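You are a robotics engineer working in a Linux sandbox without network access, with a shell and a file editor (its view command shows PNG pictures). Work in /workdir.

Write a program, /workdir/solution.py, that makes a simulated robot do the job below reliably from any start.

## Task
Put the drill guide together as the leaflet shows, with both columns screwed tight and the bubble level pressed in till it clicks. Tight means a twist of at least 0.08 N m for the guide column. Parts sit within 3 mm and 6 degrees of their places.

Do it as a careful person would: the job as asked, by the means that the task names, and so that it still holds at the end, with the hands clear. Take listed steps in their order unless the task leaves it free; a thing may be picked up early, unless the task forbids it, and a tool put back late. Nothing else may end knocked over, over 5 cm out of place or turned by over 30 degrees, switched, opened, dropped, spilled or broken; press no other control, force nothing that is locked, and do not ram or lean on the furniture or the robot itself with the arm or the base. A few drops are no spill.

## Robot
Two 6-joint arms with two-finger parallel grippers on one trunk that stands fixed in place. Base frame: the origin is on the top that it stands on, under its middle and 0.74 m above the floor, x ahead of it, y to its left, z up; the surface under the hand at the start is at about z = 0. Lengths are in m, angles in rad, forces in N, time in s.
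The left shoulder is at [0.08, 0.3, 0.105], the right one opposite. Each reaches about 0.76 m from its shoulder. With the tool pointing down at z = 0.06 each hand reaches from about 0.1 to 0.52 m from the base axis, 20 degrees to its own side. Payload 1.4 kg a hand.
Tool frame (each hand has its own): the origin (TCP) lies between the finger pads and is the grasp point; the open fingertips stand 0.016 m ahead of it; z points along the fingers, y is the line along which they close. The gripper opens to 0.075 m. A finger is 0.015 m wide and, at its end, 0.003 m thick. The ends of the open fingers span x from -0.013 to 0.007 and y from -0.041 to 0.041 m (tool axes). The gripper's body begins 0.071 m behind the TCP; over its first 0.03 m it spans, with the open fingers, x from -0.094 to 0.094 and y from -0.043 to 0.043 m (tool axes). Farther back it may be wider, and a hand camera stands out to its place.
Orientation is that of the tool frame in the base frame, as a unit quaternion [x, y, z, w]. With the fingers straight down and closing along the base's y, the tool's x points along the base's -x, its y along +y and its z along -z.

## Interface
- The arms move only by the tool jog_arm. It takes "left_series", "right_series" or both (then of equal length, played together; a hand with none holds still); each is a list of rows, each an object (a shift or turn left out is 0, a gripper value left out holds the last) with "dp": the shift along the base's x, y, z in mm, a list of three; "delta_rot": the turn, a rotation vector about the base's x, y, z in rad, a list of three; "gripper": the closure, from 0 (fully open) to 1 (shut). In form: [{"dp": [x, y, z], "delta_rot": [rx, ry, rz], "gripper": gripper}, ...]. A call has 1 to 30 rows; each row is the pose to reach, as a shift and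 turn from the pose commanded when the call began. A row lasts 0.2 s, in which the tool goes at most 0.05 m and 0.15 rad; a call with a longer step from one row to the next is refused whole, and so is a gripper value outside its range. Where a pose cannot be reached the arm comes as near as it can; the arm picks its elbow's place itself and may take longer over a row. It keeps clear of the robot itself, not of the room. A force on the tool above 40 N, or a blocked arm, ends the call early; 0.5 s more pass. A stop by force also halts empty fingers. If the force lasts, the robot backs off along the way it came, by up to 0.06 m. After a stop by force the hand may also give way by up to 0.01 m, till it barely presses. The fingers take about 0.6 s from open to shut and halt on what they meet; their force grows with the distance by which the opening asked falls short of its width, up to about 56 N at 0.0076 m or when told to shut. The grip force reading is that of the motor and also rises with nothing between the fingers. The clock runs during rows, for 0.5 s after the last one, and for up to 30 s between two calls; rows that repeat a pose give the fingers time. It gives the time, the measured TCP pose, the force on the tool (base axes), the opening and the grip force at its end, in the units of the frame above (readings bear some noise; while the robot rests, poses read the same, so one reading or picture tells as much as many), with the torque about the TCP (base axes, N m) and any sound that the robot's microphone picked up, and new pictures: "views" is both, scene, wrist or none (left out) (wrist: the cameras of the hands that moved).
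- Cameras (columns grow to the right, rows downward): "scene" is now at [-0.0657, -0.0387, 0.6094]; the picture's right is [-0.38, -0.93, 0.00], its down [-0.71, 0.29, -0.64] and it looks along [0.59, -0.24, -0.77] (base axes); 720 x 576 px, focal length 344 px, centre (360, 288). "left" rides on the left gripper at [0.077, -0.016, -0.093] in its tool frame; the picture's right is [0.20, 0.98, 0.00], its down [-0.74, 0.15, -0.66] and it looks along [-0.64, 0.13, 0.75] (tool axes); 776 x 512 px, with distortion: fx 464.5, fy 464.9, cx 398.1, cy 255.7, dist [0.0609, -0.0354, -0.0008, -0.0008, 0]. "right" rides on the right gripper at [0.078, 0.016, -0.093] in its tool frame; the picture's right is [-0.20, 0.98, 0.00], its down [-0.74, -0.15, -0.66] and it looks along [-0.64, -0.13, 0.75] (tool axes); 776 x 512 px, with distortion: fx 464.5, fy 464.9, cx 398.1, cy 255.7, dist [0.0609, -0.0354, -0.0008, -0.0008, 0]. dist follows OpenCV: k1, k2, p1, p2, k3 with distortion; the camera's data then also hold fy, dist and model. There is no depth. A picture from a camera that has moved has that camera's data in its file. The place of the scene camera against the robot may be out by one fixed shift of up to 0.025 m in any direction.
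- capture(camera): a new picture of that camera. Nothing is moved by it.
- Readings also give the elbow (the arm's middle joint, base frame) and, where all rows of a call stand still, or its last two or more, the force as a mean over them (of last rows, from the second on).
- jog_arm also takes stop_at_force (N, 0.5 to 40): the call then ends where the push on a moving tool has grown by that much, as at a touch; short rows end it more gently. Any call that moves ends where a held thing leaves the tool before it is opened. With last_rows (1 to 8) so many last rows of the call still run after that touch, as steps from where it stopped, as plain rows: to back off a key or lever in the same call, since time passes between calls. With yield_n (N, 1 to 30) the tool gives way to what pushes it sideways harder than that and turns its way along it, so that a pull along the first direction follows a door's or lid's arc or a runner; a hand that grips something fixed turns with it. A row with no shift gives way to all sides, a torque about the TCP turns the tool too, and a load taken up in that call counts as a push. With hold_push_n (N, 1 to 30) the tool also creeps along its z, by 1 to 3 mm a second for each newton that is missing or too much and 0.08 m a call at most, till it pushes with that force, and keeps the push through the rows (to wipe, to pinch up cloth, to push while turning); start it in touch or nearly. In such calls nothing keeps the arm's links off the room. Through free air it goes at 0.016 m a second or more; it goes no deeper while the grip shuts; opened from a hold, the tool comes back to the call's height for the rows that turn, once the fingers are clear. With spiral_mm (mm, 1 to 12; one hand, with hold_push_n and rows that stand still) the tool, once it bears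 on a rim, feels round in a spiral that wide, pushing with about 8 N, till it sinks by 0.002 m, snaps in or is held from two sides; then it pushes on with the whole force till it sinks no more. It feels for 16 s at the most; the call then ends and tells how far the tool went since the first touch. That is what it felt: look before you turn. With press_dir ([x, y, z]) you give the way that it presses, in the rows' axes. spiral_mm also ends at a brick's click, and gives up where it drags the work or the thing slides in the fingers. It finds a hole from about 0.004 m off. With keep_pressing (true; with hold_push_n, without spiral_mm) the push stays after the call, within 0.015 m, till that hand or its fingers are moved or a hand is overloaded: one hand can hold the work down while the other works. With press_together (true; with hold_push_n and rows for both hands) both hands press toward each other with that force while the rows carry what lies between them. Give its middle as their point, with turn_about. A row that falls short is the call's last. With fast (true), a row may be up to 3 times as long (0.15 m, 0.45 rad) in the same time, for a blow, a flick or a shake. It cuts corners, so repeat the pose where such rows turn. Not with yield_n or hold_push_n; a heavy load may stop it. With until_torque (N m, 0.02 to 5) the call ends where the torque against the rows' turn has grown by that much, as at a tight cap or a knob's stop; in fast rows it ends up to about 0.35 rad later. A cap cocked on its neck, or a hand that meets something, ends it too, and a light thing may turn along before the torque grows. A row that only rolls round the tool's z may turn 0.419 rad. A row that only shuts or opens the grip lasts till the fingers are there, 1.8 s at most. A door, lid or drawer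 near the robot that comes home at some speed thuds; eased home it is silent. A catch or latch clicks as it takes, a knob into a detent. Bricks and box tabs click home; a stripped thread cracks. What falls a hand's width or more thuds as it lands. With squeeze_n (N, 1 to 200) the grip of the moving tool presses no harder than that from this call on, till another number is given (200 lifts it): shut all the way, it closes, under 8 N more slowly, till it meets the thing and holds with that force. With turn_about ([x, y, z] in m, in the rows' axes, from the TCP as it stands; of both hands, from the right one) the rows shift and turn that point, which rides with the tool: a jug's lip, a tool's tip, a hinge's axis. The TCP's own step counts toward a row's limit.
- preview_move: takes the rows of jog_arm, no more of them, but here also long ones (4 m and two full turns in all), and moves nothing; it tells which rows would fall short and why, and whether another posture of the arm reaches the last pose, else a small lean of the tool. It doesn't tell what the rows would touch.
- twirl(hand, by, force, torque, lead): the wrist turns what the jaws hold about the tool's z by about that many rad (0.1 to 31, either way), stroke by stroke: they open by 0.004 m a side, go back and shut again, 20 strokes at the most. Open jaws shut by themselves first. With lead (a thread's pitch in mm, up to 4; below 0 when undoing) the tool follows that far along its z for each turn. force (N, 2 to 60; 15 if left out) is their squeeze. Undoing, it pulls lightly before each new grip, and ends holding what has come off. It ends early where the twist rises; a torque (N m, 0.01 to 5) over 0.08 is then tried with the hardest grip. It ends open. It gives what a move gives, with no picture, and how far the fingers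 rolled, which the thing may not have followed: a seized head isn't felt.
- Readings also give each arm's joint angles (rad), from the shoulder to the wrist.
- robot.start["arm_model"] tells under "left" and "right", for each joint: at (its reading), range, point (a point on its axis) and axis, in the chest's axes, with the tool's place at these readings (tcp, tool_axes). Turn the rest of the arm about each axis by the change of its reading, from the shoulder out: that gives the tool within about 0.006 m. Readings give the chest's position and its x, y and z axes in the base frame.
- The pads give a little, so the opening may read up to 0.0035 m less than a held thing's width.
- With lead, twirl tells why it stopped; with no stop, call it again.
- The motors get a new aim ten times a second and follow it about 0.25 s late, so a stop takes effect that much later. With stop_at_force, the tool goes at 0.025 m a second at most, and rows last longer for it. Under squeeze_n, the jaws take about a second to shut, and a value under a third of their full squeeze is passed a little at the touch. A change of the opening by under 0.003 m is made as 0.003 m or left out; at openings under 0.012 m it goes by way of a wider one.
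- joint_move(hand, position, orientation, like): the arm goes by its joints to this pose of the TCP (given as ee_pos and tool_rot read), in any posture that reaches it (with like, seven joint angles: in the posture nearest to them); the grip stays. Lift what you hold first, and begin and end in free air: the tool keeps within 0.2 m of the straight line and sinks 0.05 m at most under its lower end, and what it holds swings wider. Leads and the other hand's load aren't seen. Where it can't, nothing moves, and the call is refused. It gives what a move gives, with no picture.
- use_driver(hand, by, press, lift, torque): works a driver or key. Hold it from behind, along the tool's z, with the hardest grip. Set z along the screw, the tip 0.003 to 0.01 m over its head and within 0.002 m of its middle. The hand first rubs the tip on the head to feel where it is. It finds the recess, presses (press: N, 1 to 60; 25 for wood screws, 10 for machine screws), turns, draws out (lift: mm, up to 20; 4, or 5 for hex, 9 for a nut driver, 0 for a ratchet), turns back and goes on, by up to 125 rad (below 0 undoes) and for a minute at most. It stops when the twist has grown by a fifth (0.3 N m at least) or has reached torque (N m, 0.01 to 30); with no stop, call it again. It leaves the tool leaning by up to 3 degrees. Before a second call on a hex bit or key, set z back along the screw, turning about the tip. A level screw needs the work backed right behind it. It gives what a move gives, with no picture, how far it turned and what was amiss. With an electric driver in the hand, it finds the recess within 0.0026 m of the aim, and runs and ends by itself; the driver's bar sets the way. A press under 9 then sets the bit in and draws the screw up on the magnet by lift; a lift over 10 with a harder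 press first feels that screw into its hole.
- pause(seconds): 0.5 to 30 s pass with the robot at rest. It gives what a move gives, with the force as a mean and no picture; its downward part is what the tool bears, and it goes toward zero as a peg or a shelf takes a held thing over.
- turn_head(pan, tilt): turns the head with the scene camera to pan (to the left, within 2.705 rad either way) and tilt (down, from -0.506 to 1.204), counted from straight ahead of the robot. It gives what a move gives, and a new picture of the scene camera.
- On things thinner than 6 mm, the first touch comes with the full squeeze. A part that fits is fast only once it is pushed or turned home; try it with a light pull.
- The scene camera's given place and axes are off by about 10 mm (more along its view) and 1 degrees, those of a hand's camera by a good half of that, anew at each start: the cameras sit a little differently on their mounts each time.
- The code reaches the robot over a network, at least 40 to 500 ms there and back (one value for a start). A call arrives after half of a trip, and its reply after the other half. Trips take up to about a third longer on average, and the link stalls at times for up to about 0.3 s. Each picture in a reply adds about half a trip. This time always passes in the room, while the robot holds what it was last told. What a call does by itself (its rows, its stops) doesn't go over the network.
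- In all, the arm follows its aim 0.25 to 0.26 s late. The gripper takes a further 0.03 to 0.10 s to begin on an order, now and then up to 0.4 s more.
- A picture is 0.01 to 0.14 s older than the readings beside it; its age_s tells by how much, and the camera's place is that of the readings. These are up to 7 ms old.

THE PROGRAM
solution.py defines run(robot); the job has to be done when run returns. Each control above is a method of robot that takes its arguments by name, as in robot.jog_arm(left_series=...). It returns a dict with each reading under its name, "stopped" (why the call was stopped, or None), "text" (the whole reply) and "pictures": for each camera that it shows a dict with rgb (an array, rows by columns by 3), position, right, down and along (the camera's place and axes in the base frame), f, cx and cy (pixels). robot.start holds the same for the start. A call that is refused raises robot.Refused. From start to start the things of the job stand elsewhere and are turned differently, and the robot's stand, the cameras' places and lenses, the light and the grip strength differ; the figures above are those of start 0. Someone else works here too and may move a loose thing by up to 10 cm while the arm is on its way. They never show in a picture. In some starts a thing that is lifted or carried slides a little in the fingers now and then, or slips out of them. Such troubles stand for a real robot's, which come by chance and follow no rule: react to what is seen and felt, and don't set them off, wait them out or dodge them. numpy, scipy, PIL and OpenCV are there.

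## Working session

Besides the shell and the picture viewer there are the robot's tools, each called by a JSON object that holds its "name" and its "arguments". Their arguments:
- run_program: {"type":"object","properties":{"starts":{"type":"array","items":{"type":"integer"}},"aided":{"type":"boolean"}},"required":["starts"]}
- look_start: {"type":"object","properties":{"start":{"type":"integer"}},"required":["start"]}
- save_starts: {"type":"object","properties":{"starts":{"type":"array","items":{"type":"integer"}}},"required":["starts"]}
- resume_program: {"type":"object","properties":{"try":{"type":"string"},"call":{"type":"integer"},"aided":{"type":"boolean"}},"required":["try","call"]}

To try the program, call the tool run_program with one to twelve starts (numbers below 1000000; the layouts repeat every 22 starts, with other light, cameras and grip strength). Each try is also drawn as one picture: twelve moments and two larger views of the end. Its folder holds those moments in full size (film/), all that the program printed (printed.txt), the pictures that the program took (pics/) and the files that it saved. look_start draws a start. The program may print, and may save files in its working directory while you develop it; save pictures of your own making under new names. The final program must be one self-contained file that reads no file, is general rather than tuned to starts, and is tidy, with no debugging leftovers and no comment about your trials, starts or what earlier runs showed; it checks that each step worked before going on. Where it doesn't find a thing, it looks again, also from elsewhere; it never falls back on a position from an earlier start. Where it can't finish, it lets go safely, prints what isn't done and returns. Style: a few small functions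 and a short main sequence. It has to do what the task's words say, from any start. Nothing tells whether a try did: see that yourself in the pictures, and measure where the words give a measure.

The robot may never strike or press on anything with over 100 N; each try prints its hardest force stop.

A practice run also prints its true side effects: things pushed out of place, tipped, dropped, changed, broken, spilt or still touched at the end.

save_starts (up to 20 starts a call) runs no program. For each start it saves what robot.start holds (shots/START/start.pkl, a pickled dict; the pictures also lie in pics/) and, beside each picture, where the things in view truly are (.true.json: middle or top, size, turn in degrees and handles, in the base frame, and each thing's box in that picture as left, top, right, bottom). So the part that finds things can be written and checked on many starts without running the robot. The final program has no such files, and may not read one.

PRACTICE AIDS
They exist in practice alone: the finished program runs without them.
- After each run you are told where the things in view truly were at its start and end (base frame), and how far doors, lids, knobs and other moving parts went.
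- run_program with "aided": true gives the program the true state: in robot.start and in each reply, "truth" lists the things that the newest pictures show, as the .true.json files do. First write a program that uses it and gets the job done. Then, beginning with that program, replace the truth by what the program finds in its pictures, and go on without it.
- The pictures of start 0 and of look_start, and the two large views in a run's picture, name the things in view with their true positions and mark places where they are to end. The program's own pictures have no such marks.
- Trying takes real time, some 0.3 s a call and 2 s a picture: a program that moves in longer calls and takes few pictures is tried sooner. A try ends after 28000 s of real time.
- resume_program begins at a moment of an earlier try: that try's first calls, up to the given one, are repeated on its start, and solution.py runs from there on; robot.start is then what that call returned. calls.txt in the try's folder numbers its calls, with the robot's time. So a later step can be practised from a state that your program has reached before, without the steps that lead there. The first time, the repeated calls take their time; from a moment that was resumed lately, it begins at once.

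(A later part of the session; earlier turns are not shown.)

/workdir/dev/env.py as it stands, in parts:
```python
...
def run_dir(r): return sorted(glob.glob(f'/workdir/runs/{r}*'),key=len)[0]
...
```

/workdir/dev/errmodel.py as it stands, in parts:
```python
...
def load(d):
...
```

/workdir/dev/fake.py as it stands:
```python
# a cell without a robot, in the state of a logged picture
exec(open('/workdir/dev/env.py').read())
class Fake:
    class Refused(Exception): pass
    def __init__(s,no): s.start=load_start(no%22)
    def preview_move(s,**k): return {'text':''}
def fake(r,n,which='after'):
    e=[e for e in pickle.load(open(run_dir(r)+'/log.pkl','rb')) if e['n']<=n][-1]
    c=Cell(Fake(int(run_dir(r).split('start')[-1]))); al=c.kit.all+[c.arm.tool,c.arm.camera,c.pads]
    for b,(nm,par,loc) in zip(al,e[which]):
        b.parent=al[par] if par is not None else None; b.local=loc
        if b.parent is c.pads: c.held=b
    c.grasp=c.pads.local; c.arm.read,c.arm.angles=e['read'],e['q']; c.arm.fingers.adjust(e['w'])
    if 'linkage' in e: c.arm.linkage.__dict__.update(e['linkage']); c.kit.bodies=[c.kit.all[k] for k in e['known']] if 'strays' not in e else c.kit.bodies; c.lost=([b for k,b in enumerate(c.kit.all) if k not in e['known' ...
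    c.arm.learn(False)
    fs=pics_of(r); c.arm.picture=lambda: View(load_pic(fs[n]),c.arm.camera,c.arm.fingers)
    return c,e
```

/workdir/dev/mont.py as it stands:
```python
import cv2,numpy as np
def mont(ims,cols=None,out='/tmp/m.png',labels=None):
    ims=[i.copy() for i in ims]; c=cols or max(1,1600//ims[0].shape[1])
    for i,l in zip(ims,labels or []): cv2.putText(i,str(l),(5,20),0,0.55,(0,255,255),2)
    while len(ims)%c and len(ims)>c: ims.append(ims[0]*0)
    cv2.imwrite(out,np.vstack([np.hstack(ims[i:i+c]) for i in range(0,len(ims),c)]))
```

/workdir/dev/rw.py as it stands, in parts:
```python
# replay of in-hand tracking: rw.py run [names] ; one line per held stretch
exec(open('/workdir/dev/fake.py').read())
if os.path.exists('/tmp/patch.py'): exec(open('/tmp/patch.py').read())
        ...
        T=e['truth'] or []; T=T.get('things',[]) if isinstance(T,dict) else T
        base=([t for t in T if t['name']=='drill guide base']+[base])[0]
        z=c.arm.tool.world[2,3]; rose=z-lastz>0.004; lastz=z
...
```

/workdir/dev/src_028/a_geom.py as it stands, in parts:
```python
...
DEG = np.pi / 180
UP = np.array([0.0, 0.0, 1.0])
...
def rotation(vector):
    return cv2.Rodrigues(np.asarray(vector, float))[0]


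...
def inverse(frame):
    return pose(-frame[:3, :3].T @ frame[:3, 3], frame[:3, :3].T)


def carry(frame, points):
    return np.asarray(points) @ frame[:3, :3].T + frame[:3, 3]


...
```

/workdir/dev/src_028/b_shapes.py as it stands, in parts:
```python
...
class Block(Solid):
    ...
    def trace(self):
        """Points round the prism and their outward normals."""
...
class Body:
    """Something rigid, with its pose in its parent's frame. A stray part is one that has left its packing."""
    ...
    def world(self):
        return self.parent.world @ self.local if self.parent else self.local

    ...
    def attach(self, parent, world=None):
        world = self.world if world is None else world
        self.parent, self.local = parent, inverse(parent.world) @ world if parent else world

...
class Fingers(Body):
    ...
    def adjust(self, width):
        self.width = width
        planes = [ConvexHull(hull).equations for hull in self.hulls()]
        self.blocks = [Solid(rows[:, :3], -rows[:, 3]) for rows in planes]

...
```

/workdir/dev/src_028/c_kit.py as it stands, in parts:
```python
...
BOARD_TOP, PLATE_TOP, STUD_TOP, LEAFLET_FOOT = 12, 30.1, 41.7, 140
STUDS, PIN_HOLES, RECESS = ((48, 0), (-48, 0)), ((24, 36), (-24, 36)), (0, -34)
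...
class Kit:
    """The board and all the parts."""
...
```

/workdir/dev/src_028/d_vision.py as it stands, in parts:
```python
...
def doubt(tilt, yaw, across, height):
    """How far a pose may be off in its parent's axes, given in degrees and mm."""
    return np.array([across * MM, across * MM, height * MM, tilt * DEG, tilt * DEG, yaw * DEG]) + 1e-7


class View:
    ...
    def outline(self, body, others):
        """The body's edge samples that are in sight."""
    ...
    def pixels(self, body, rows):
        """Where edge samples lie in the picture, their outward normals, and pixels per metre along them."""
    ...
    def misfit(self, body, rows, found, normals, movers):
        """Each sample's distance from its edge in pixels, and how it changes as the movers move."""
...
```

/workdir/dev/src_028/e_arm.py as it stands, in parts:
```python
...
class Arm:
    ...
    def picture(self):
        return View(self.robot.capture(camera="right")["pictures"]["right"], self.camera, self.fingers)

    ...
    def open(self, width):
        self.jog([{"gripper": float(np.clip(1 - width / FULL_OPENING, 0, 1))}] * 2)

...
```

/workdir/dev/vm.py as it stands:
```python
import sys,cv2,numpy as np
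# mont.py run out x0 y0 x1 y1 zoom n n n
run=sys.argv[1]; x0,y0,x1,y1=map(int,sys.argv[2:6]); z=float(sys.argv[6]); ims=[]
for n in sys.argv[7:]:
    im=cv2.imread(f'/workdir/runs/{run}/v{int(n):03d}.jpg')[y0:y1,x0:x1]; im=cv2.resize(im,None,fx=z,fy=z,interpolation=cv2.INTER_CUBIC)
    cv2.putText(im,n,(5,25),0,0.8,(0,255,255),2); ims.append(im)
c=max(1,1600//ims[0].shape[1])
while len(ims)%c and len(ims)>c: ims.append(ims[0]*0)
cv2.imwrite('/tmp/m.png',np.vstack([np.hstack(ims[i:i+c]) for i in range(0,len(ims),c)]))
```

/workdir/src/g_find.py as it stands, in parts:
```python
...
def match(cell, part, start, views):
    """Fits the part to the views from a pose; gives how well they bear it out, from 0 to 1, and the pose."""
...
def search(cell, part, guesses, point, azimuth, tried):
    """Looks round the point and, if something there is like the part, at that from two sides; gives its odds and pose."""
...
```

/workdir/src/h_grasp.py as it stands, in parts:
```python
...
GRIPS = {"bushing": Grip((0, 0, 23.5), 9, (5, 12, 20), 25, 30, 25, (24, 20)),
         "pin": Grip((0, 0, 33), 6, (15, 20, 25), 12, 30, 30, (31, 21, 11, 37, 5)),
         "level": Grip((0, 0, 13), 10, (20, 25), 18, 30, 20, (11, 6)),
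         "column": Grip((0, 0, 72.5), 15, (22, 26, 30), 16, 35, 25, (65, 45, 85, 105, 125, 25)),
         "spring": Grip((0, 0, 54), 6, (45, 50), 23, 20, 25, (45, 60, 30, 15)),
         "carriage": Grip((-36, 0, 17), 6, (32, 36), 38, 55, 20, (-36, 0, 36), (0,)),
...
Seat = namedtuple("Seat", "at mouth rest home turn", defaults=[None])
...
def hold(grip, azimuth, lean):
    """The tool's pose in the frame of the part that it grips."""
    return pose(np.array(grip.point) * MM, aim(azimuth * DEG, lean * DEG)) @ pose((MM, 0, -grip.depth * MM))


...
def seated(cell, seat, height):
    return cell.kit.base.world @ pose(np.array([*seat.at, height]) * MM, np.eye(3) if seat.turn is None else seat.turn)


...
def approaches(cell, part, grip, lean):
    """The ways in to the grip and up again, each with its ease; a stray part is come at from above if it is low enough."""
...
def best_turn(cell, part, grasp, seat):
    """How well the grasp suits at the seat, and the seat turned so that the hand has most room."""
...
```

```bash
cd /workdir; sed -n 690,820p runs/029_start45/trace.txt | grep -v '^  pic' | sed -E 's/n spring \[ 216. -129.   47.\] y-2.0 t0 \|//; s/ M\[[^]]*\]//; s/>> stopped in row (.).*/STOP \1/; s/ +/ /g' | cut -c1-150
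```

```text
 held [ 49.8 -0.5 183. ] t 0 n spring [ 459. -108. 231.] y-23.0 t1
 [510] t829 n2 dp[-1.3 0.3 -0. ] dr[ 0.1 -0.1 0.2] -> [ 456. -110. 257.8] F[3.4 0.9 2.1] w22.6 gf17.3
 held [ 48.1 0.5 183.2] t 0 n spring [ 458. -108. 231.] y-23.0 t1
 [512] t831 n4 dp[-0.4 -0.6 -8. ] dr[ 0.1 -0.2 0.5] stop_at_force=12 -> [ 455.9 -111.2 253.1] F[-3.1 -0.6 -1.1] w22.6 gf17.1
 held [ 48.9 0.2 179. ] t 0 n spring [ 457. -107. 227.] y-22.0 t1
 [514] t832 n3 dp[-0.9 0.3 -4.2] dr[-0.4 0.1 -0.4] stop_at_force=12 -> [ 456.2 -108.4 252.2] F[ 0.6 -0.5 5.9] w22.6 gf17.3
 held [ 50.4 1.9 179.3] t 1 n spring [ 457. -107. 227.] y-23.0 t2
 [516] t835 n6 dp[ 0.4 0.1 26.5] dr[ 0. 0. -0.] -> [ 455.5 -110.5 273.6] F[-3.3 -0.4 -3. ] w22.6 gf16.9
 held [ 46.2 -1.7 200.1] t 2 n spring [ 456. -108. 248.] y-23.0 t3
 [518] t837 n4 dp[ 0.2 0.3 -17.3] dr[ 1.2 -1.3 -0.3] -> [ 454.6 -109.5 255. ] F[3.3 0.3 1.1] w22.6 gf16.9
 held [ 47.6 -0.5 181.7] t 0 n spring [ 456. -108. 229.] y-24.0 t2
 [520] t839 n2 dp[0.2 0. 0.9] dr[ 0.3 -0.1 0.1] -> [ 456. -109.3 257.8] F[-3.6 -0.3 -4.3] w22.6 gf17.1
 held [ 48.1 1.9 185. ] t 1 n spring [ 457. -106. 232.] y-23.0 t2
 [522] t840 n2 dp[ 0.6 -0.7 -1.4] dr[-0.6 0.7 -0.2] -> [ 456.1 -109.5 256.8] F[-2.6 -0.4 -2.3] w22.6 gf16.5
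 held [ 46.5 0.2 183.5] t 1 n spring [ 457. -106. 231.] y-23.0 t3
 [524] t842 n2 dp[ 0.7 -0.5 -0.4] dr[ 0.3 -0.3 -0.2] -> [ 456.1 -109.9 254.6] F[2.4 0.6 0.5] w22.6 gf17.7
 held [ 47.8 0.4 181. ] t 0 n spring [ 457. -106. 228.] y-24.0 t2
 [526] t844 n4 dp[-0.2 -0.3 -8. ] dr[-0.1 -0.3 0.1] stop_at_force=12 -> [ 457.8 -108.8 252.1] F[ 1. -0.7 6.3] w22.6 gf17.4
 held [ 51.4 3.2 180. ] t 3 n spring [ 458. -106. 227.] y-24.0 t3
 [528] t846 n6 dp[ 0.3 0.1 25.1] dr[-0. -0. 0.] -> [ 456.3 -110.2 272.1] F[-2.8 -0.6 -2.6] w22.6 gf17.6
 REFIT pads [ 0.5 0. 0.2 -0.5 4.9 0.6] [70. 0.67] [65. 0.89]
 held [ 44.9 -3.2 199.6] t 3 SLID n spring [ 457. -108. 246.] y-24.0 t4
 [530] t849 n4 dp[ 1.2 1.4 -16.8] dr[ 2.7 -1.7 0.1] -> [ 457. -109.9 253.8] F[ 3.8 -0.7 1.5] w22.6 gf17.1
 held [ 47. -0.4 181.2] t 1 n spring [ 458. -106. 227.] y-24.0 t1
 [532] t851 n2 dp[0.6 0.6 1.2] dr[ 0.5 -0.1 0.1] -> [ 458.5 -109.7 257.1] F[-0.7 -0.4 -0.5] w22.6 gf17.3
 held [ 48.4 0.8 184.9] t 0 n spring [ 459. -105. 231.] y-24.0 t1
 [534] t852 n4 dp[-0.5 0.6 -8. ] dr[-0.1 -0. -0.1] stop_at_force=12 -> [ 459. -107.4 252.6] F[ 0.7 -0.5 5.2] w22.6 gf17.2
 held [ 49.7 2.6 180.8] t 1 n spring [ 461. -104. 227.] y-24.0 t0
 [536] t854 n3 dp[-1. -1.2 -4.1] dr[-0. 0.7 -0.1] stop_at_force=12 -> [ 460.3 -106.2 251.8] F[-0.8 -0.2 3.1] w22.6 gf17.4
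 held [ 50.8 4.3 180.7] t 1 n spring [ 461. -103. 227.] y-24.0 t2
 [538] t857 n6 dp[ 0.3 0.1 26. ] dr[-0. -0. 0.] -> [ 458.4 -109.2 272.4] F[-3.5 -1. -3.2] w22.6 gf17.9
 REFIT pads [ 0.1 -0. 0.1 -0.2 1.8 0.2] [64. 0.78] [63. 0.95]
 held [ 44.9 -1.7 200.3] t 3 SLID n spring [ 458. -107. 247.] y-24.0 t4
 [540] t861 n4 dp[ 0.5 -2.6 -16.8] dr[ 2.5 -2.2 -0.1] -> [ 458.1 -111.6 253.3] F[2.9 0.8 0.8] w22.6 gf17.4
 held [ 46.7 -1.5 181.1] t 0 n spring [ 459. -107. 227.] y-24.0 t1
 [542] t862 n2 dp[ 0.7 -0.1 1.8] dr[ 0.2 -0.2 0.1] -> [ 458.9 -112.4 257.2] F[-0.3 -0.1 -0.2] w22.6 gf17.5
 held [ 47.7 -1.8 185.2] t 0 n spring [ 460. -108. 231.] y-24.0 t1
 [544] t864 n4 dp[ 0.3 0.4 -8. ] dr[ 0. 0.1 -0.2] stop_at_force=12 -> [ 459.9 -110.7 252. ] F[1.4 0.1 4.7] w22.6 gf17.1
 held [ 49.2 -0.7 180.6] t 0 n spring [ 461. -107. 227.] y-24.0 t1
 [546] t867 n3 dp[-0.9 -0.7 -4.6] dr[0.1 0.4 0. ] stop_at_force=12 -> [ 461.2 -109.1 251.6] F[-2.8 -1. 2.5] w22.6 gf17.7
 held [ 50.9 2. 180.9] t 1 n spring [ 462. -106. 227.] y-25.0 t3
 [548] t870 n6 dp[ 0.3 0.1 26.5] dr[-0. -0. 0.] -> [ 457.8 -111.8 270.2] F[-2.7 -0.7 -2.6] w22.6 gf16.5
 REFIT pads [-0.5 0.1 -0.3 -0.1 -0.1 0.1] [61. 0.7] [57. 0.89]
 held [ 43.5 -4.9 177.7] t 1 SLID n spring [ 457. -109. 245.] y-25.0 t5
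 [550] t873 n3 dp[5.2 4. 5.4] dr[ 0.5 -0.6 -0.1] -> [ 464.1 -108.5 276.1] F[-2.1 -0.9 -2.3] w22.6 gf17.8
 held [ 50.4 -1. 183.6] t 0 n spring [ 465. -107. 251.] y-25.0 t4
 [552] t876 n2 dp[-0.8 0.4 -0.4] dr[ 0.3 -0. 0.1] -> [ 464.3 -108.2 274.1] F[1.7 0.3 1.1] w22.6 gf17.0
 held [ 49.6 -0.1 181.1] t 0 n spring [ 465. -107. 248.] y-26.0 t4
 [554] t878 n4 dp[-1. -0.1 -8. ] dr[ 0.2 -0.5 0.2] stop_at_force=12 -> [ 462.5 -108.3 265.4] F[2.2 0.8 1.4] w22.6 gf17.5
 held [ 49. -2. 172.7] t 1 n spring [ 463. -107. 240.] y-25.0 t4
 [556] t881 n7 dp[ -0.2 1.2 -20.1] dr[ 0.5 -0.2 0.3] stop_at_force=12 -> [ 463.3 -105.1 251.9] F[1.9 0. 3.9] w22.6 gf17.3
 held [ 51.8 2.9 159.5] t 1 n spring [ 464. -104. 227.] y-26.0 t4
 [558] t884 n4 dp[ 0.2 0.1 16.9] dr[ 0. 0. -0.] -> [ 461.4 -106.5 265.5] F[-2.1 -0.1 -2.4] w22.6 gf17.6
 held [ 49.4 1.1 173.2] t 1 n spring [ 461. -105. 240.] y-26.0 t5
 [560] t887 n3 dp[ -1.6 -0.4 -10.7] dr[-0.4 0.9 -0.3] -> [ 460.4 -107. 252.8] F[ 2.4 -0.4 1.5] w22.6 gf16.6
 held [ 46.7 -1.1 160.1] t 1 n spring [ 461. -106. 227.] y-26.0 t6
 [562] t889 n2 dp[-0.3 0.3 1.7] dr[ 0.3 -0.2 -0.1] -> [ 460.9 -106.9 253.4] F[ 0.2 0.5 -1.5] w22.6 gf16.9
 held [ 47.4 -1.2 160.7] t 1 n spring [ 461. -106. 228.] y-26.0 t6
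 [564] t891 n2 dp[-0.7 0.4 1.3] dr[ 0.3 -0.2 0. ] -> [ 460.1 -106.9 255.3] F[ 2.1 -0.2 1.9] w22.6 gf16.8
 held [ 47.4 -0.7 162.6] t 0 n spring [ 461. -105. 230.] y-26.0 t5
 [566] t893 n2 dp[-0.3 0.6 -0.1] dr[-0.1 0.1 0.2] -> [ 459.7 -106.3 254.9] F[2.2 0.1 1.8] w22.6 gf16.5
 held [ 46.5 0.3 162.3] t 0 n spring [ 460. -105. 229.] y-26.0 t5
 [568] t898 n7 dp[ 0.1 -0.3 -20.1] dr[-0.1 0.2 0. ] stop_at_force=12 -> [ 464.1 -100. 247.3] F[-1.4 -0.3 3.8] w22.3 gf17.7
 held [ 54. 10.4 154.2] t 3 n spring [ 462. -100. 225.] y-32.0 t15
 [570] t900 n5 dp[ 0.3 0.1 21.9] dr[ 0. 0. -0.] -> [ 459. -106. 257.4] F[-3.2 -0.6 -3.1] w22.3 gf17.7
 held [ 45.7 1.2 164.3] t 1 n spring [ 456. -107. 234.] y-32.0 t17
 [572] t903 n2 dp[ 1.8 2.5 -7.2] dr[-0.9 -0.4 -0.6] -> [ 462.4 -103.5 251.9] F[4.7 1. 4.3] w22.3 gf17.4
 held [ 50.9 2.9 159. ] t 1 n spring [ 461. -107. 228.] y-33.0 t16
 [574] t905 n2 dp[-1.2 0.2 -1.2] dr[-0.3 0.6 0.1] -> [ 462.6 -103. 251.7] F[-1.9 -0.7 -0.7] w22.3 gf16.6
 held [ 50.8 2.7 159. ] t 1 n spring [ 461. -106. 228.] y-33.0 t17
 [576] t907 n2 dp[-1.3 -0. -1.3] dr[-0. 0.5 -0. ] -> [ 462.7 -102.5 251.7] F[ 1.2 -0.9 1.8] w22.3 gf16.4
 held [ 50.7 2.9 159. ] t 1 n spring [ 461. -106. 228.] y-33.0 t17
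 [578] t910 n2 dp[-1.4 -0.3 -1.2] dr[ 0.1 0.4 -0.1] -> [ 462.4 -102.6 251.6] F[-1. -1.4 -0.4] w22.3 gf16.5
 held [ 50.3 3. 159. ] t 1 n spring [ 461. -106. 228.] y-33.0 t17
 [580] t912 n2 dp[-1.1 -0.4 -1.2] dr[0.1 0.4 0.1] -> [ 462.2 -102.5 251.5] F[3.5 0.6 4.3] w22.3 gf17.3
 held [ 50.3 3.1 159. ] t 1 n spring [ 461. -106. 228.] y-33.0 t17
 [582] t914 n2 dp[-1. -0.3 -1.2] dr[-0. 0.5 0.1] -> [ 462.5 -103.3 251.4] F[3.1 0.5 4.4] w22.3 gf17.6
 held [ 50.2 3. 159.1] t 1 n spring [ 461. -105. 228.] y-33.0 t17
 [584] t918 n7 dp[ -1.5 -0.4 -20.1] dr[-0. 0.7 -0.1] stop_at_force=12 -> [460. -99.5 239.1] F[-1.8 -0.6 8.5] w22.3 gf17.4
 held [ 48.2 9.3 146.2] t 2 n spring [ 459. -102. 218.] y-32.0 t17
== leave_seated spring [48 0]
== let_go spring base
 [586] t920 n2 dp[0 0 0] dr[0. 0. 0.] g0.47 -> [ 454.8 -103.6 228.9] F[-0.5 -0.2 1.2] w40.4 gf0.0
 [587] t922 n4 dp[-13.2 -21.1 3.8] dr[-0. -0. -0.] -> [ 442. -124.7 228.3] F[3.2 0.4 2.1] w40.4 gf0.1
 spring [48. 0. 30.1] r[ -0. 0. -20.2] n spring [ 458. -102. 218.] y-32.0 t16
 [589] t924 n4 dp[-13.2 -21.1 3.8] dr[-0. -0. -0.] -> [ 429.8 -146.4 231.5] F[2.6 0.4 2.1] w40.4 gf0.1
 spring [48. 0. 30.1] r[ -0. 0. -20.2] n spring [ 458. -102. 218.] y-32.0 t16
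 !! leave_seated the spring is not where it should be
== recover spring [48 0]
 [591] t926 n2 dp[0 0 0] dr[0. 0. 0.] g0.47 -> [ 429.8 -146.5 231.4] F[2.1 0.6 0.8] w40.4 gf0.1
```

```bash
cd /workdir; sed -n 690,820p runs/029_start45/trace.txt | grep '^  pic' | sed -E 's/tcp.*fix/fix/; s/ +/ /g' | cut -c1-150
```

```text
 pic155 insert fix[ 0.9 -0.5 -0.1] spin64/0.83 spri72/0.94
 pic156 insert fix[ 0.3 0.1 -0. ] spin64/0.81 spri72/0.97
 pic157 insert fix[0.6 0.5 0.4] spin66/0.85 spri72/0.92
 pic158 insert fix[ 1. -0.9 0.7] spin61/0.85 spri64/0.84
 pic159 insert fix[-1.6 0.6 -0.1] spin28/0.64 spri69/0.96
 pic160 insert fix[ 0.6 -0.8 -0.1] spin60/0.82 spri71/0.87
 pic161 insert fix[-1.6 0.7 0.3] spin41/0.73 spri72/0.62
 pic162 insert fix[-0.2 0.1 -0.3] spin51/0.76 spri71/0.85
 pic163 insert fix[ 0.9 -0. -0.3] spin61/0.87 spri71/0.82
 pic164 insert fix[-0.3 -0.4 1. ] spin43/0.79 spri60/0.67
 pic165 insert fix[-1.7 -0.2 0.2] spin21/0.76 spri65/0.89
 pic166 insert fix[-0.5 0.3 -0.2] spin33/0.76 spri65/0.97
 pic167 insert fix[-0.2 0.1 0.4] spin25/0.72 spri65/0.92
 pic168 insert fix[ 0. -0.5 0.3] spin24/0.75 spri61/0.95
 pic169 insert fix[-0.5 0.4 0.3] spin19/0.68 spri60/0.75
 pic170 insert fix[-0.5 0.3 -0.6] spin13/0.62 spri63/0.95
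 pic171 insert fix[-0.2 -0. -0.3] spin20/0.70 spri63/0.97
 pic172 insert fix[-0.2 0.2 0.2] spin15/0.73 spri63/0.97
 pic173 insert fix[ 0.3 -0.3 0.4] spin15/0.60 spri61/0.97
 pic174 insert fix[-0.1 0.1 0.3] spin13/0.54 spri62/0.63
 pic175 insert fix[-0.4 0.1 -0.5] spin11/0.64 spri57/0.89
 pic176 insert fix[0. 0. 0.] spri57/0.89
 pic177 insert fix[-0.4 0.3 -0.5] spri57/0.89
 pic178 insert fix[ 0.7 -1.3 0.2] spin11/0.73 spri57/0.89
 pic179 insert fix[-0.1 -0.1 0.3] spin13/0.62 spri57/0.72
 pic180 insert fix[-0. 0.1 0.1] spin10/0.60 spri57/0.79
 pic181 insert fix[-0.1 -0.2 -0.4] spin15/0.53 spri57/0.70
 pic182 insert fix[ 0.1 -0.3 0. ] spin15/0.53 spri57/0.72
 pic183 insert fix[ 0.1 -0.3 0.1] spin13/0.54 spri57/0.79
 pic184 insert fix[-0.4 0.5 0.1] spin14/0.64 spri57/0.70
 pic185 insert fix[ 0.5 0. -0.5] colu30/0.57 spin13/0.46 spri55/0.38
 pic186 insert fix[-0. -0.3 0.1] spin13/0.62 spri56/0.39
 pic187 insert fix[ 0.1 -0.3 0.2] spin13/0.62 spri55/0.38
 pic188 insert fix[ 0. -0.1 0.2] spin13/0.62 spri55/0.38
 pic189 insert fix[-0.1 -0.1 -0.1] spin14/0.71 spri55/0.47
 pic190 insert fix[-0.1 0.2 0.2] spin14/0.71 spri55/0.44
 pic191 insert fix[-0. -0.2 0. ] spin13/0.69 spri55/0.44
 pic192 insert fix[-0.4 0.7 0.3] spin13/0.62 spri55/0.51
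 pic193 insert fix[-0.5 0.3 -0.4] colu26/0.65 spin15/0.67 spri47/0.55
 pic194 let_go fix[ 2.3 -0.4 -0.4] colu100/0.77 stan17/0.41 spin86/0.79
 pic195 let_go fix[ 2.5 1.7 -0.9] colu106/0.85 colu42/0.29 stan30/0.50 spin99/0.87
```

```bash
cd /workdir; python dev/vm.py 029_start45 0 0 776 512 1 153 155 165 174; sed -n 672,690p runs/029_start45/trace.txt | sed -E 's/n spring \[ 216. -129.   47.\] y-2.0 t0 \|//; s/ M\[[^]]*\]//; s/ +/ /g' | cut -c1-170
```

```text
== carry_over spring [48 0]
== lift spring
 [500] t819 n17 dp[ 1.1 0.4 180.2] dr[0. 0. 0.] -> [ 281.6 -132.1 277. ] F[ 0. 0.6 -0.4] w22.6 gf16.8
 pic151 lift tcp[ 277.3 -131.3 273.2] off[-4.3 0.8 -3.8] fix[-4.5 -1.6 -0.7] colu111/0.79 colu83/0.96 spri72/0.96
 held [-124.9 -29.1 203.6] t 2 n spring [ 282. -130. 251.] y-3.0 t1
 yaw 0.92 -20.0
 route [array([ 452., -113., 268.])] cpu 0.1
 [502] t822 n9 dp[174.2 21.4 -5.8] dr[ -0.2 1.7 -20.2] -> [ 455.6 -110.5 271.8] F[-2.6 -0.4 -2.7] w22.6 gf16.7
 pic152 lift tcp[ 447.8 -112.1 267.7] off[-7.8 -1.6 -4.1] fix[-3.7 0.4 -0.5] spin33/0.82 spri72/0.89
 held [ 44.1 0.1 198. ] t 0 n spring [ 456. -106. 245.] y-22.0 t1
== insert spring [48 0]
 [504] t824 n3 dp[ 3.7 -0.6 -15.1] dr[ 0.2 0.1 -0.6] -> [ 459. -112.6 254.2] F[3. 1.4 1.1] w22.6 gf16.7
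 pic153 insert tcp[ 452.3 -114.2 250. ] off[-6.7 -1.6 -4.2] fix[ 1. -0.1 -0.2] spin69/0.84 spri72/0.94
 held [ 48.3 -1.6 180.3] t 0 n spring [ 459. -108. 228.] y-23.0 t2
 [506] t826 n2 dp[-0.5 1. 1.9] dr[ 0.1 -0.3 0.2] -> [ 458.3 -112. 256.1] F[ 0.2 0.5 -1.4] w22.6 gf16.9
 pic154 insert tcp[ 453. -113.8 251.4] off[-5.3 -1.8 -4.7] fix[ 1.4 -0.3 -0.6] spin67/0.82 spri72/0.97
 held [ 49.1 -1.2 181.7] t 0 n spring [ 459. -108. 229.] y-23.0 t2
 [508] t827 n2 dp[-1. 0.8 0.9] dr[ 0.1 -0.2 0.2] -> [ 457.9 -110.8 257.6] F[2.6 0.8 0.9] w22.6 gf17.0
 pic155 insert tcp[ 453.6 -113.1 252.7] off[-4.3 -2.3 -4.9] fix[ 0.9 -0.5 -0.1] spin64/0.83 spri72/0.94
```

View /tmp/m.png

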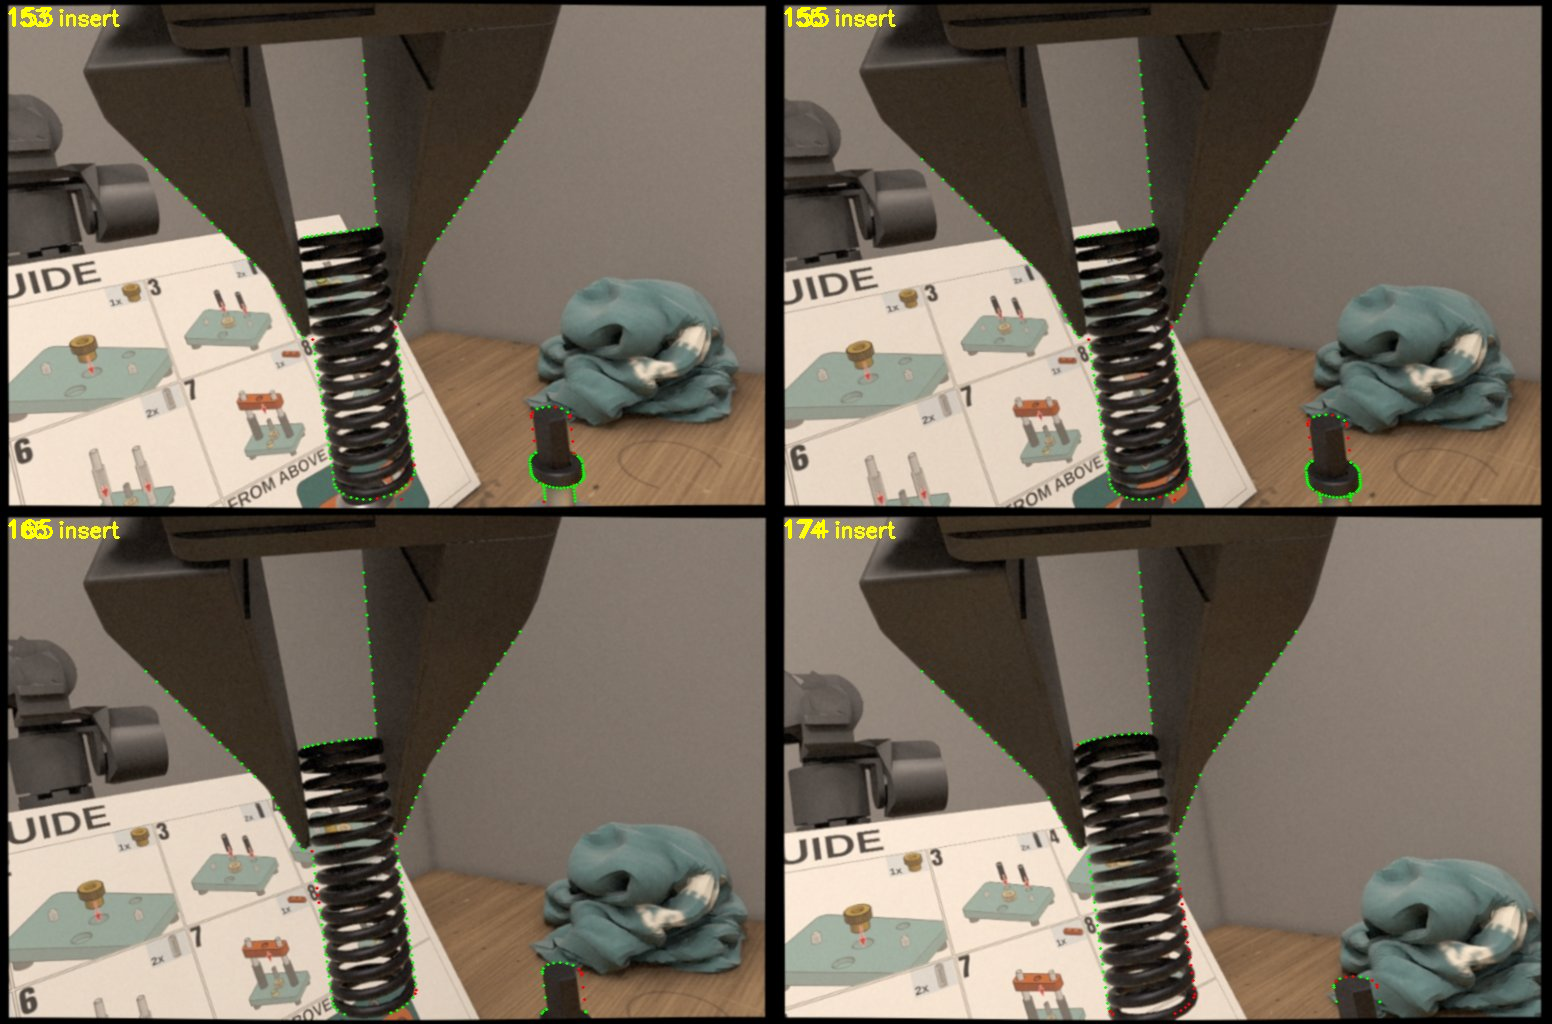

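```bash
cd /workdir; cat > /tmp/s1.py <<'E'
exec(open('/workdir/dev/fake.py').read())
import re
# spring insertions: error of the model's spring middle against truth, in base frame, along / across the azimuth
for d in sorted(glob.glob('/workdir/runs/02[579]_start*')):
    try: L=pickle.load(open(d+'/log.pkl','rb'))
    except Exception: continue
    txt=open(d+'/trace.txt').read().split('\n'); seen=set(); name=os.path.basename(d)
    for i,l in enumerate(txt):
        m=re.match(r'== insert spring \[ ?(-?48)',l)
        if not m or m.group(1) in seen: continue
        seen.add(m.group(1)); j=i+1
        while j<len(txt) and not txt[j].startswith('=='): j+=1
        blk=txt[i:j]; tries=1+sum(bool(re.search(r'dp\[ ?-?0\.\d? +-?0\.\d? +(1[5-9]|2\d)\.',x)) for x in blk)
        k=next(k for k,x in enumerate(blk) if 'stop_at_force' in x); pl=[x for x in blk[:k] if x.startswith('  pic')][-1]; n=int(pl.split()[0][3:])
        p0=int([x for x in txt[:i] if x.startswith('  pic')][-1].split()[0][3:]); out=[]
        for nn,which in ((p0,'before'),(p0,'after'),(n,'after')):
            e=[e for e in L if e['n']==nn][0]; kit=Kit(); tool=Body('tool'); al=kit.all+[tool,Body('camera',tool),Body('pads',tool)]
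            for b,(nm,par,loc) in zip(al,e[which]): b.parent=al[par] if par is not None else None; b.local=loc
            held=[b for b in al if b.parent is al[-1]][0]; t=e['truth']; t=t.get('things',[]) if isinstance(t,dict) else t
            sp=[x for x in t if 'spring' in x['name'] and x['centre'][2]>.2]
            if not sp: out.append('   -   '); continue
            T=[x for ee in L if ee['truth'] for x in (ee['truth'].get('things',[]) if isinstance(ee['truth'],dict) else ee['truth']) if x['name']=='drill guide base' and ee['n']<=nn][-1]
            tb=rotation(-T['yaw']*DEG*UP)@(np.array(sp[0]['centre'])-T['centre']); mb=carry(inverse(kit.base.world),held.middle)
            az=np.arctan2(tool.world[1,2],tool.world[0,2]); err=rotation(-az*UP)@(tb-mb+(0,0,.021))*1000
            out.append(str(np.round(err,1)))
        print(name,m.group(1),'az',round(az/DEG),'tries',tries,*out,re.sub(r'.*\] ','',pl))
E
python /tmp/s1.py
```

```text
025_start2 48 az 57 tries 1 [ 0.1  0.3 -2.6] [ 0.4 -1.  -2.5] [ 1.7 -1.4 -3.8] spin62/0.87 spri61/0.92
025_start2 -48 az 67 tries 1 [-0.5  0.2  0.2] [-0.8 -0.6  0.4] [-0.7 -0.5 -0.2] colu55/0.98 stan20/0.60 spin58/0.81 spri62/0.98
025_start20 48 az 66 tries 1 [ 0.3 -0.2 -2.2] [ 0.2  0.6 -1.9] [-0.1  1.  -3.3] colu15/0.93 spin72/0.83 spri66/0.88
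025_start20 -48 az 66 tries 1 [-1.5  0.3  3.6] [-1.3 -0.3 -0.4] [ 0.2 -0.6 -0.9] colu72/0.94 colu16/1.00 stan42/1.00 spin99/0.79 spri67/0.99
025_start22 48 az 67 tries 1 [-0.1  0.7 -4.5] [ 1.9 -0.2 -1.6] [ 0.9 -0.1 -1.4] colu13/0.92 stan10/0.70 spin76/0.87 spri65/1.00
025_start22 -48 az 66 tries 1 [-0.   0.6  0.7] [ 0.5  0.1 -0.3] [ 2.1 -0.3 -0.8] colu74/1.00 colu13/0.85 stan46/0.76 spin96/0.82 spri68/0.99
025_start23 48 az 69 tries 1 [-0.1 -2.  -2.2] [ 0.6 -1.1 -1.8] [ 0.3 -0.9 -2.5] spin67/0.84 spri67/0.90
025_start23 -48 az 69 tries 1 [-2.1  2.   2. ] [-0.3 -0.4 -0.6] [ 1.2 -1.  -0.2] colu66/1.00 stan40/0.78 spin96/0.82 spri67/0.99
025_start24 48 az 59 tries 1 [-0.4 -1.9 -2.4] [ 2.5 -1.6 -2.3] [ 1.4  0.2 -3.4] spin75/0.87 spri65/0.88
025_start24 -48 az 69 tries 1 [-0.5  0.8  0.2] [-1.5 -0.9 -0.4] [ 0.1 -1.3 -0.4] colu65/0.98 stan39/0.64 spin90/0.84 spri68/0.97
025_start3 48 az 64 tries 1 [ 1.  -0.2 -1.4] [ 2.3 -1.1 -1.6] [ 0.6 -0.1 -2.4] spin73/0.82 spri72/0.94
025_start3 -48 az 73 tries 1 [-0.1  0.8 -0.1] [ 1.4 -0.5 -0.9] [ 1.  -0.4  0.3] colu62/0.98 stan33/0.48 spin96/0.85 spri69/0.99
025_start4 48 az 62 tries 1 [ 0.7  0.5 -0.1] [ 1.8 -1.  -0.8] [ 0.3  0.1 -4.2] colu11/1.00 stan10/1.00 spin75/0.88 spri69/0.90
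025_start4 -48 az 72 tries 1 [1.4 1.4 0.8] [0.8 0.1 0.5] [ 2.5 -0.7  0.4] colu67/0.96 colu12/1.00 stan46/0.61 spin97/0.86 spri69/0.99
027_start28 48 az 57 tries 9 [ 0.   0.1 -2.4] [ 3.  -2.  -2.2] [ 3.2 -2.4 -3.3] spin61/0.79 spri68/0.93
027_start28 -48 az 66 tries 1 [-0.3  2.2  1.7] [ 1.4 -0.1 -0.6] [ 2.1 -0.3 -1.2] colu109/0.94 stan31/0.48 spin96/0.83 spri71/0.96
027_start30 48 az 52 tries 1 [ 3.2 -0.2 -0.6] [ 5.5 -1.2 -1. ] [ 2.6 -0.1 -3.2] colu11/0.55 stan14/0.86 spin78/0.85 spri72/0.90
027_start30 -48 az 61 tries 1 [ 0.  -0.   0.3] [-0.9 -0.2 -0.6] [ 1.7 -0.3  0.1] colu113/0.88 colu10/1.00 stan41/0.59 spin97/0.78 spri70/0.96
027_start33 48 az 63 tries 2 [ 0.8 -0.4 -4.4] [ 2.4 -3.  -4.8] [ 0.7 -2.6 -7.1] spin37/0.78 spri67/0.73
027_start33 -48 az 73 tries 2 [-0.2  0.7  1.5] [ 1.  -2.2 -0.6] [ 1.5 -3.3 -1.1] colu108/0.87 stan29/0.72 spin97/0.88 spri70/0.87
029_start40 48 az 68 tries 1 [ 1.4  0.2 -0.6] [ 2.1 -1.   0.2] [ 0.1  0.4 -3.3] colu33/0.91 stan21/1.00 spin89/0.82 spri69/0.91
029_start40 -48 az 77 tries 1 [ 2.2 -0.8 -5.5] [ 0.  -0.1 -0.7] [ 0.2 -0.2 -3.7] colu125/0.78 colu22/1.00 stan69/0.75 spin98/0.88 spri70/0.94
029_start41 48 az 70 tries 1 [-2.2  0.1 -2. ] [-1.3 -2.1 -1.1] [-0.8 -0.4 -1.3] spin60/0.88 spri70/0.97
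029_start41 -48 az 70 tries 1 [ 1.1  0.4 -0.4] [ 1.4  1.6 -3.6] [ 0.9  0.4 -2.9] colu112/0.69 stan38/0.82 spin97/0.84 spri72/0.94
029_start42 48 az 57 tries 1 [ 4.  -0.4  1. ] [ 2.3 -0.  -1. ] [ 1.1  0.7 -2.6] colu18/0.94 stan22/0.91 spin90/0.92 spri66/0.98
029_start42 -48 az 66 tries 1 [0.2 1.  1.3] [-0.9 -0.1 -0.3] [ 0.7 -0.2  0.4] colu124/0.89 colu19/1.00 stan45/0.53 spin98/0.82 spri66/0.98
029_start44 48 az 66 tries 1 [-0.7 -0.4  0.2] [-0.7 -2.5  0. ] [-1.  -2.9 -0.7] spin43/0.81 spri61/0.98
029_start44 -48 az 66 tries 1 [-0.5 -1.1  4.3] [-0.8 -1.2 -0.2] [-0.5 -1.1 -0.1] colu105/0.92 stan27/0.48 spin58/0.84 spri63/1.00
029_start45 48 az 56 tries 7 [ 4.7 -0.6 -0.4] [ 6.7 -3.8  0.2] [ 3.8 -3.2  1. ] spin64/0.81 spri72/0.97
029_start45 -48 az 65 tries 1 [ 1.4 -0.2  5.9] [ 1.9 -1.7 -1.7] [ 0.5 -1.1 -0.5] colu108/0.82 colu15/1.00 stan38/0.42 spin96/0.88 spri70/0.99
029_start46 48 az 59 tries 1 [-1.2  0.5 -3.4] [ 3.8  0.1 -2.8] [-0.6  0.9 -4.9] colu17/0.82 stan13/1.00 spin78/0.88 spri67/1.00
029_start46 -48 az 69 tries 1 [-1.2  2.2  0. ] [-0.3  0.5 -0.6] [ 0.6  0.6 -3. ] colu122/0.76 colu18/0.94 stan45/0.80 spin99/0.78 spri67/0.91
029_start47 48 az 63 tries 1 [ 1.5  0.4 -4.6] [ 5.3 -1.1 -3.4] [-0.4  0.4 -4.1] colu13/0.92 stan13/1.00 spin78/0.91 spri65/0.94
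029_start47 -48 az 72 tries 1 [-0.7  0.7 -0.7] [-0.8 -0.6 -0.5] [ 0.9 -1.   0.1] colu118/0.95 colu13/0.92 stan42/0.76 spin96/0.86 spri66/1.00
029_start48 48 az 60 tries 1 [2.1 0.3 0.2] [ 2.8 -1.5  0.1] [ 1.3 -0.1 -1.1] spin68/0.82 spri64/0.94
029_start48 -48 az 69 tries 1 [ 2.7 -0.6  1. ] [ 1.8 -1.5 -0.8] [ 1.6 -1.6  0.1] colu108/0.87 stan32/0.56 spin56/0.89 spri68/0.96
029_start49 48 az 50 tries 9 [ 1.5 -2.   0.8] [ 5.3 -2.6  1.4] [ 4.7 -2.1  0.5] spin55/0.80 spri64/0.91
029_start49 -48 az 70 tries 1 [-0.5  2.  -1.3] [-0.7  0.4 -3.6] [ 0.4 -0.1 -3.4] colu109/0.67 stan29/0.52 spin92/0.91 spri70/0.97
029_start50 48 az 47 tries 9 [ 3.3  0.1 -0.2] [ 6.  -1.7 -0.1] [ 4.8 -0.3 -4.3] stan11/1.00 spin75/0.84 spri70/0.91
029_start50 -48 az 66 tries 2 [-0.3  1.2  1.6] [ 2.4 -1.8 -0.7] [ 2.5 -2.2 -0.7] colu107/0.90 stan33/0.67 spin97/0.77 spri71/0.93
029_start51 48 az 61 tries 1 [ 2.3  1.  -4.3] [ 3.2  0.  -1.7] [ 1.5  1.3 -2.7] colu10/1.00 stan16/0.81 spin80/0.86 spri68/0.96
029_start51 -48 az 70 tries 1 [-1.1  1.2  4.8] [ 1.9 -0.5 -0.6] [2.  0.  0.4] colu116/0.94 stan48/0.62 spin97/0.86 spri70/0.94
```

```bash
cd /workdir; cat > /tmp/s2.py <<'E'
exec(open('/workdir/dev/fake.py').read())
import re
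def first_pic(r):
    txt=open(run_dir(r)+'/trace.txt').read(); i=txt.index('#### step spring'); return int(re.findall(r'\n  pic(\d+) ',txt[:i])[-1])
for r in ('029_start45','029_start50','029_start41','029_start48'):
    c,e=fake(r,first_pic(r)); view=c.arm.picture(); print(r,np.round(c.kit.base.world[:3,3]*1000))
    for h,lean in ((54,45),(36,45),(30,45),(24,45),(30,40),(24,40),(24,35)):
        out=[]
        for sp,at in zip(c.kit.parts['spring'],STUDS):
            grip=GRIPS['spring']._replace(point=(0,0,h)); rest=max(42,180-h-61/np.cos(lean*DEG)); seat=Seat(at,180,rest,PLATE_TOP)
            here=max(x[0] for x in approaches(c,sp,grip,lean)); g=hold(grip,0,lean); ease,t=best_turn(c,sp,g,seat)
            keep=c.arm.tool.local; par,loc=sp.parent,sp.local
            sp.attach(c.kit.board,seated(c,t,183)); c.arm.tool.local=sp.world@g; c.arm.fingers.adjust(.023); view=c.arm.picture()
            H=np.diag(doubt(.6,.6,2,2)**-2); cnt=[]
            for col in c.kit.parts['column']:
                rows=view.outline(col,c.kit.bodies); cnt.append(len(rows))
                if len(rows):
                    px,nm,_=view.pixels(col,rows); _,J=view.misfit(col,rows,px,nm,[c.arm.tool]); H+=J.T@J/3/.5
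            az=np.arctan2(c.arm.tool.world[1,2],c.arm.tool.world[0,2]); d=np.array([np.cos(az),np.sin(az),0]); v=np.r_[d,np.cross(sp.world[:3,3]-c.arm.tool.world[:3,3],d)]
            out.append(f"here {here:.2f} there {ease:.2f} az {az/DEG:.0f} seen {cnt} sd {np.sqrt(v@np.linalg.inv(H)@v)*1000:.1f} |")
            c.arm.tool.local=keep; sp.parent,sp.local=par,loc
        print('  ',h,lean,'rest',round(rest),*out)
E
python /tmp/s2.py
```

```text
029_start45 [ 407. -105.   12.]
   54 45 rest 42 here 1.00 there 0.93 az 67 seen [1, 0] sd 2.1 | here 1.00 there 0.97 az 67 seen [106, 1] sd 1.2 |
   36 45 rest 58 here 1.00 there 0.97 az 67 seen [21, 0] sd 1.0 | here 1.00 there 0.97 az 67 seen [124, 21] sd 0.8 |
   30 45 rest 64 here 1.00 there 0.97 az 67 seen [27, 0] sd 0.9 | here 1.00 there 0.97 az 67 seen [130, 27] sd 0.8 |
   24 45 rest 70 here 1.00 there 0.97 az 67 seen [42, 0] sd 0.8 | here 1.00 there 0.97 az 67 seen [136, 42] sd 0.7 |
   30 40 rest 70 here 1.00 there 0.93 az 57 seen [30, 0] sd 0.9 | here 1.00 there 0.97 az 67 seen [139, 30] sd 0.7 |
   24 40 rest 76 here 1.00 there 0.97 az 67 seen [37, 0] sd 0.8 | here 1.00 there 0.97 az 67 seen [145, 37] sd 0.7 |
   24 35 rest 82 here 1.00 there 0.91 az 57 seen [40, 0] sd 0.8 | here 1.00 there 0.97 az 67 seen [157, 40] sd 0.7 |
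029_start50 [ 405. -117.   12.]
   54 45 rest 42 here 1.00 there 0.93 az 56 seen [1, 0] sd 2.1 | here 1.00 there 0.97 az 66 seen [105, 1] sd 1.1 |
   36 45 rest 58 here 1.00 there 0.96 az 66 seen [20, 0] sd 1.0 | here 1.00 there 0.97 az 66 seen [123, 21] sd 0.8 |
   30 45 rest 64 here 1.00 there 0.97 az 66 seen [26, 0] sd 0.9 | here 1.00 there 0.97 az 66 seen [129, 27] sd 0.7 |
   24 45 rest 70 here 1.00 there 0.97 az 66 seen [43, 0] sd 0.8 | here 1.00 there 0.97 az 66 seen [135, 34] sd 0.7 |
   30 40 rest 70 here 1.00 there 0.93 az 56 seen [29, 0] sd 0.9 | here 1.00 there 0.97 az 66 seen [138, 28] sd 0.7 |
   24 40 rest 76 here 1.00 there 0.93 az 56 seen [36, 0] sd 0.8 | here 1.00 there 0.97 az 66 seen [144, 36] sd 0.7 |
   24 35 rest 82 here 1.00 there 0.88 az 46 seen [39, 0] sd 0.8 | here 1.00 there 0.93 az 66 seen [156, 39] sd 0.7 |
029_start41 [404. -90.  12.]
   54 45 rest 42 here 0.99 there 0.93 az 60 seen [5, 0] sd 1.6 | here 0.99 there 0.97 az 70 seen [112, 6] sd 1.1 |
   36 45 rest 58 here 0.99 there 0.97 az 70 seen [32, 0] sd 1.0 | here 0.99 there 0.97 az 70 seen [130, 26] sd 0.8 |
   30 45 rest 64 here 0.99 there 0.97 az 70 seen [44, 0] sd 0.9 | here 0.99 there 0.97 az 70 seen [136, 40] sd 0.7 |
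   24 45 rest 70 here 0.99 there 0.97 az 70 seen [57, 0] sd 0.8 | here 0.99 there 0.97 az 70 seen [142, 52] sd 0.7 |
   30 40 rest 70 here 0.99 there 0.93 az 60 seen [35, 0] sd 0.9 | here 0.99 there 0.97 az 70 seen [145, 36] sd 0.7 |
   24 40 rest 76 here 0.99 there 0.97 az 70 seen [49, 0] sd 0.8 | here 0.99 there 0.97 az 70 seen [151, 42] sd 0.7 |
   24 35 rest 82 here 0.99 there 0.88 az 50 seen [46, 0] sd 0.8 | here 0.99 there 0.97 az 70 seen [162, 45] sd 0.7 |
029_start48 [ 403. -122.   12.]
   54 45 rest 42 here 0.99 there 0.93 az 59 seen [1, 0] sd 2.0 | here 0.99 there 0.97 az 69 seen [105, 1] sd 1.1 |
   36 45 rest 58 here 0.99 there 0.97 az 69 seen [21, 0] sd 0.9 | here 0.99 there 0.97 az 69 seen [124, 21] sd 0.7 |
   30 45 rest 64 here 0.99 there 0.97 az 69 seen [36, 0] sd 0.8 | here 0.99 there 0.97 az 69 seen [130, 33] sd 0.6 |
   24 45 rest 70 here 0.99 there 0.97 az 69 seen [48, 0] sd 0.7 | here 0.99 there 0.97 az 69 seen [136, 47] sd 0.6 |
   30 40 rest 70 here 0.99 there 0.93 az 59 seen [31, 0] sd 0.8 | here 0.99 there 0.97 az 69 seen [140, 31] sd 0.7 |
   24 40 rest 76 here 0.99 there 0.93 az 59 seen [37, 0] sd 0.7 | here 0.99 there 0.97 az 69 seen [146, 37] sd 0.6 |
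   24 35 rest 82 here 0.99 there 0.88 az 49 seen [40, 0] sd 0.7 | here 0.99 there 0.97 az 69 seen [156, 39] sd 0.6 |
```

```bash
cd /workdir; sed -n 92,118p runs/029_start43/trace.txt | sed -E 's/ M\[[^]]*\]//; s/ +/ /g' | cut -c1-170; python dev/vm.py 029_start43 0 0 776 512 1 24 25 26 27
```

```text
== carry_over pin [24 36]
== lift pin
 [60] t94 n3 dp[-0.2 -0.1 20. ] dr[ 0. 0. -0.] -> [ 284.2 -166.2 104.3] F[ 0.1 -1.6 -0.6] w11.0 gf26.0
 pic26 lift tcp[ 288. -172.4 99.7] off[ 3.8 -6.2 -4.6] fix[-0.8 -0.5 0.4] boar158/0.89 base230/0.80 bush55/0.98 pin55/0.85 colu77/0.97 colu94/1.00 spri56/1.00 spri104/0.9
 held [-116.6 -91.3 48.4] t 0 ence pin [ 240. -174. 33.] y-3.0 t0 | ence pin [ 286. -176. 81.] y-3.0 t0
 yaw 0.98 -10.0
 route [array([421., -68., 159.]), array([429., -47., 99.])] cpu 0.5
 [62] t99 n9 dp[137.5 96. 60.4] dr[ 4.8 -1. -1.8] -> [ 355.1 -117.3 135.3] F[-0.6 -0.1 0.5] w0.0 gf3.9 >> stopped in row 5 (right hand): the held thing left the tool; the
 !! carry_over the arm was stopped on its way
== recover pin [24 36]
 [63] t100 n2 dp[0 0 0] dr[0. 0. 0.] g0.61 -> [ 355.1 -117.4 135.3] F[ 0. -1. -0.2] w29.0 gf0.1
 [64] t102 n5 dp[ -7.7 -33.4 21.3] dr[-0.1 -0.4 -0.1] -> [ 346.2 -150.2 154.1] F[-0.6 1.7 -0.9] w29.0 gf0.0
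 [65] t104 n2 dp[0 0 0] dr[0. 0. 0.] g0.20 -> [ 345.7 -150.5 155. ] F[1.8 0.6 1.2] w60.0 gf0.2
== find pin
 route [array([ 368., -153., 130.])] cpu 0.0
 [66] t105 n3 dp[ 20.1 -0.9 -22.2] dr[-7. 1.9 1.4] -> [ 366.7 -150.2 134.5] F[-1.7 -2.4 -0.9] w60.0 gf0.0
 pic27 find tcp[ 368.5 -151.8 131.8] off[ 1.8 -1.6 -2.7] fix[-0.5 -0.4 0.2] boar23/1.00 base279/0.85 bush72/1.00 leve55/1.00 colu88/0.97 spri104/0.98 spri14/0.93 carr177/
 route [array([ 353., -156., 120.])] cpu 0.1
 [68] t120 n10 dp[-15.9 -4.7 -13.8] dr[ -6.4 11.9 -59.8] -> [ 350.7 -155.4 120.3] F[-1.9 -0.2 -1.1] w60.0 gf0.0
 pic28 find tcp[ 352.5 -153.5 120.3] off[1.8 1.9 0. ] fix[-0.8 2.5 0.7] boar54/1.00 base312/0.89 leve33/0.91 carr256/0.94 stan56/1.00
 route [array([ 377., -149., 120.])] cpu 0.1
 [70] t124 n12 dp[24.2 6.2 -1.6] dr[-1.5 -5.1 69.3] -> [ 374.6 -151.4 116.9] F[2.4 1. 0.5] w60.0 gf0.1
 pic29 find tcp[ 377.8 -152.6 117.2] off[ 3.2 -1.2 0.3] fix[ 1.2 -1.8 -1.1] boar47/1.00 base259/0.83 bush72/1.00 leve41/1.00 colu52/0.94 spri104/0.99 spri24/0.92 carr130/
 > polish 0.96 mid[ 360. -137. 17.] t89 dir-180
 > found mid[ 360. -137. 17.] t91 dir0 TRUE ence pin [ 240. -174. 33.] y-3.0 t0 | ence pin [ 359. -145. 18.] y-92.0 t90 cpu 15
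 pic30 find tcp[ 377.9 -152.4 117.4] off[ 3.3 -1. 0.5] fix[0.1 0.2 0.2] boar48/1.00 base260/0.84 bush72/0.97 pin84/1.00 leve41/1.00 colu52/0.96 spri104/1.00 spri23/0.96 c
 > best_grasp none
```

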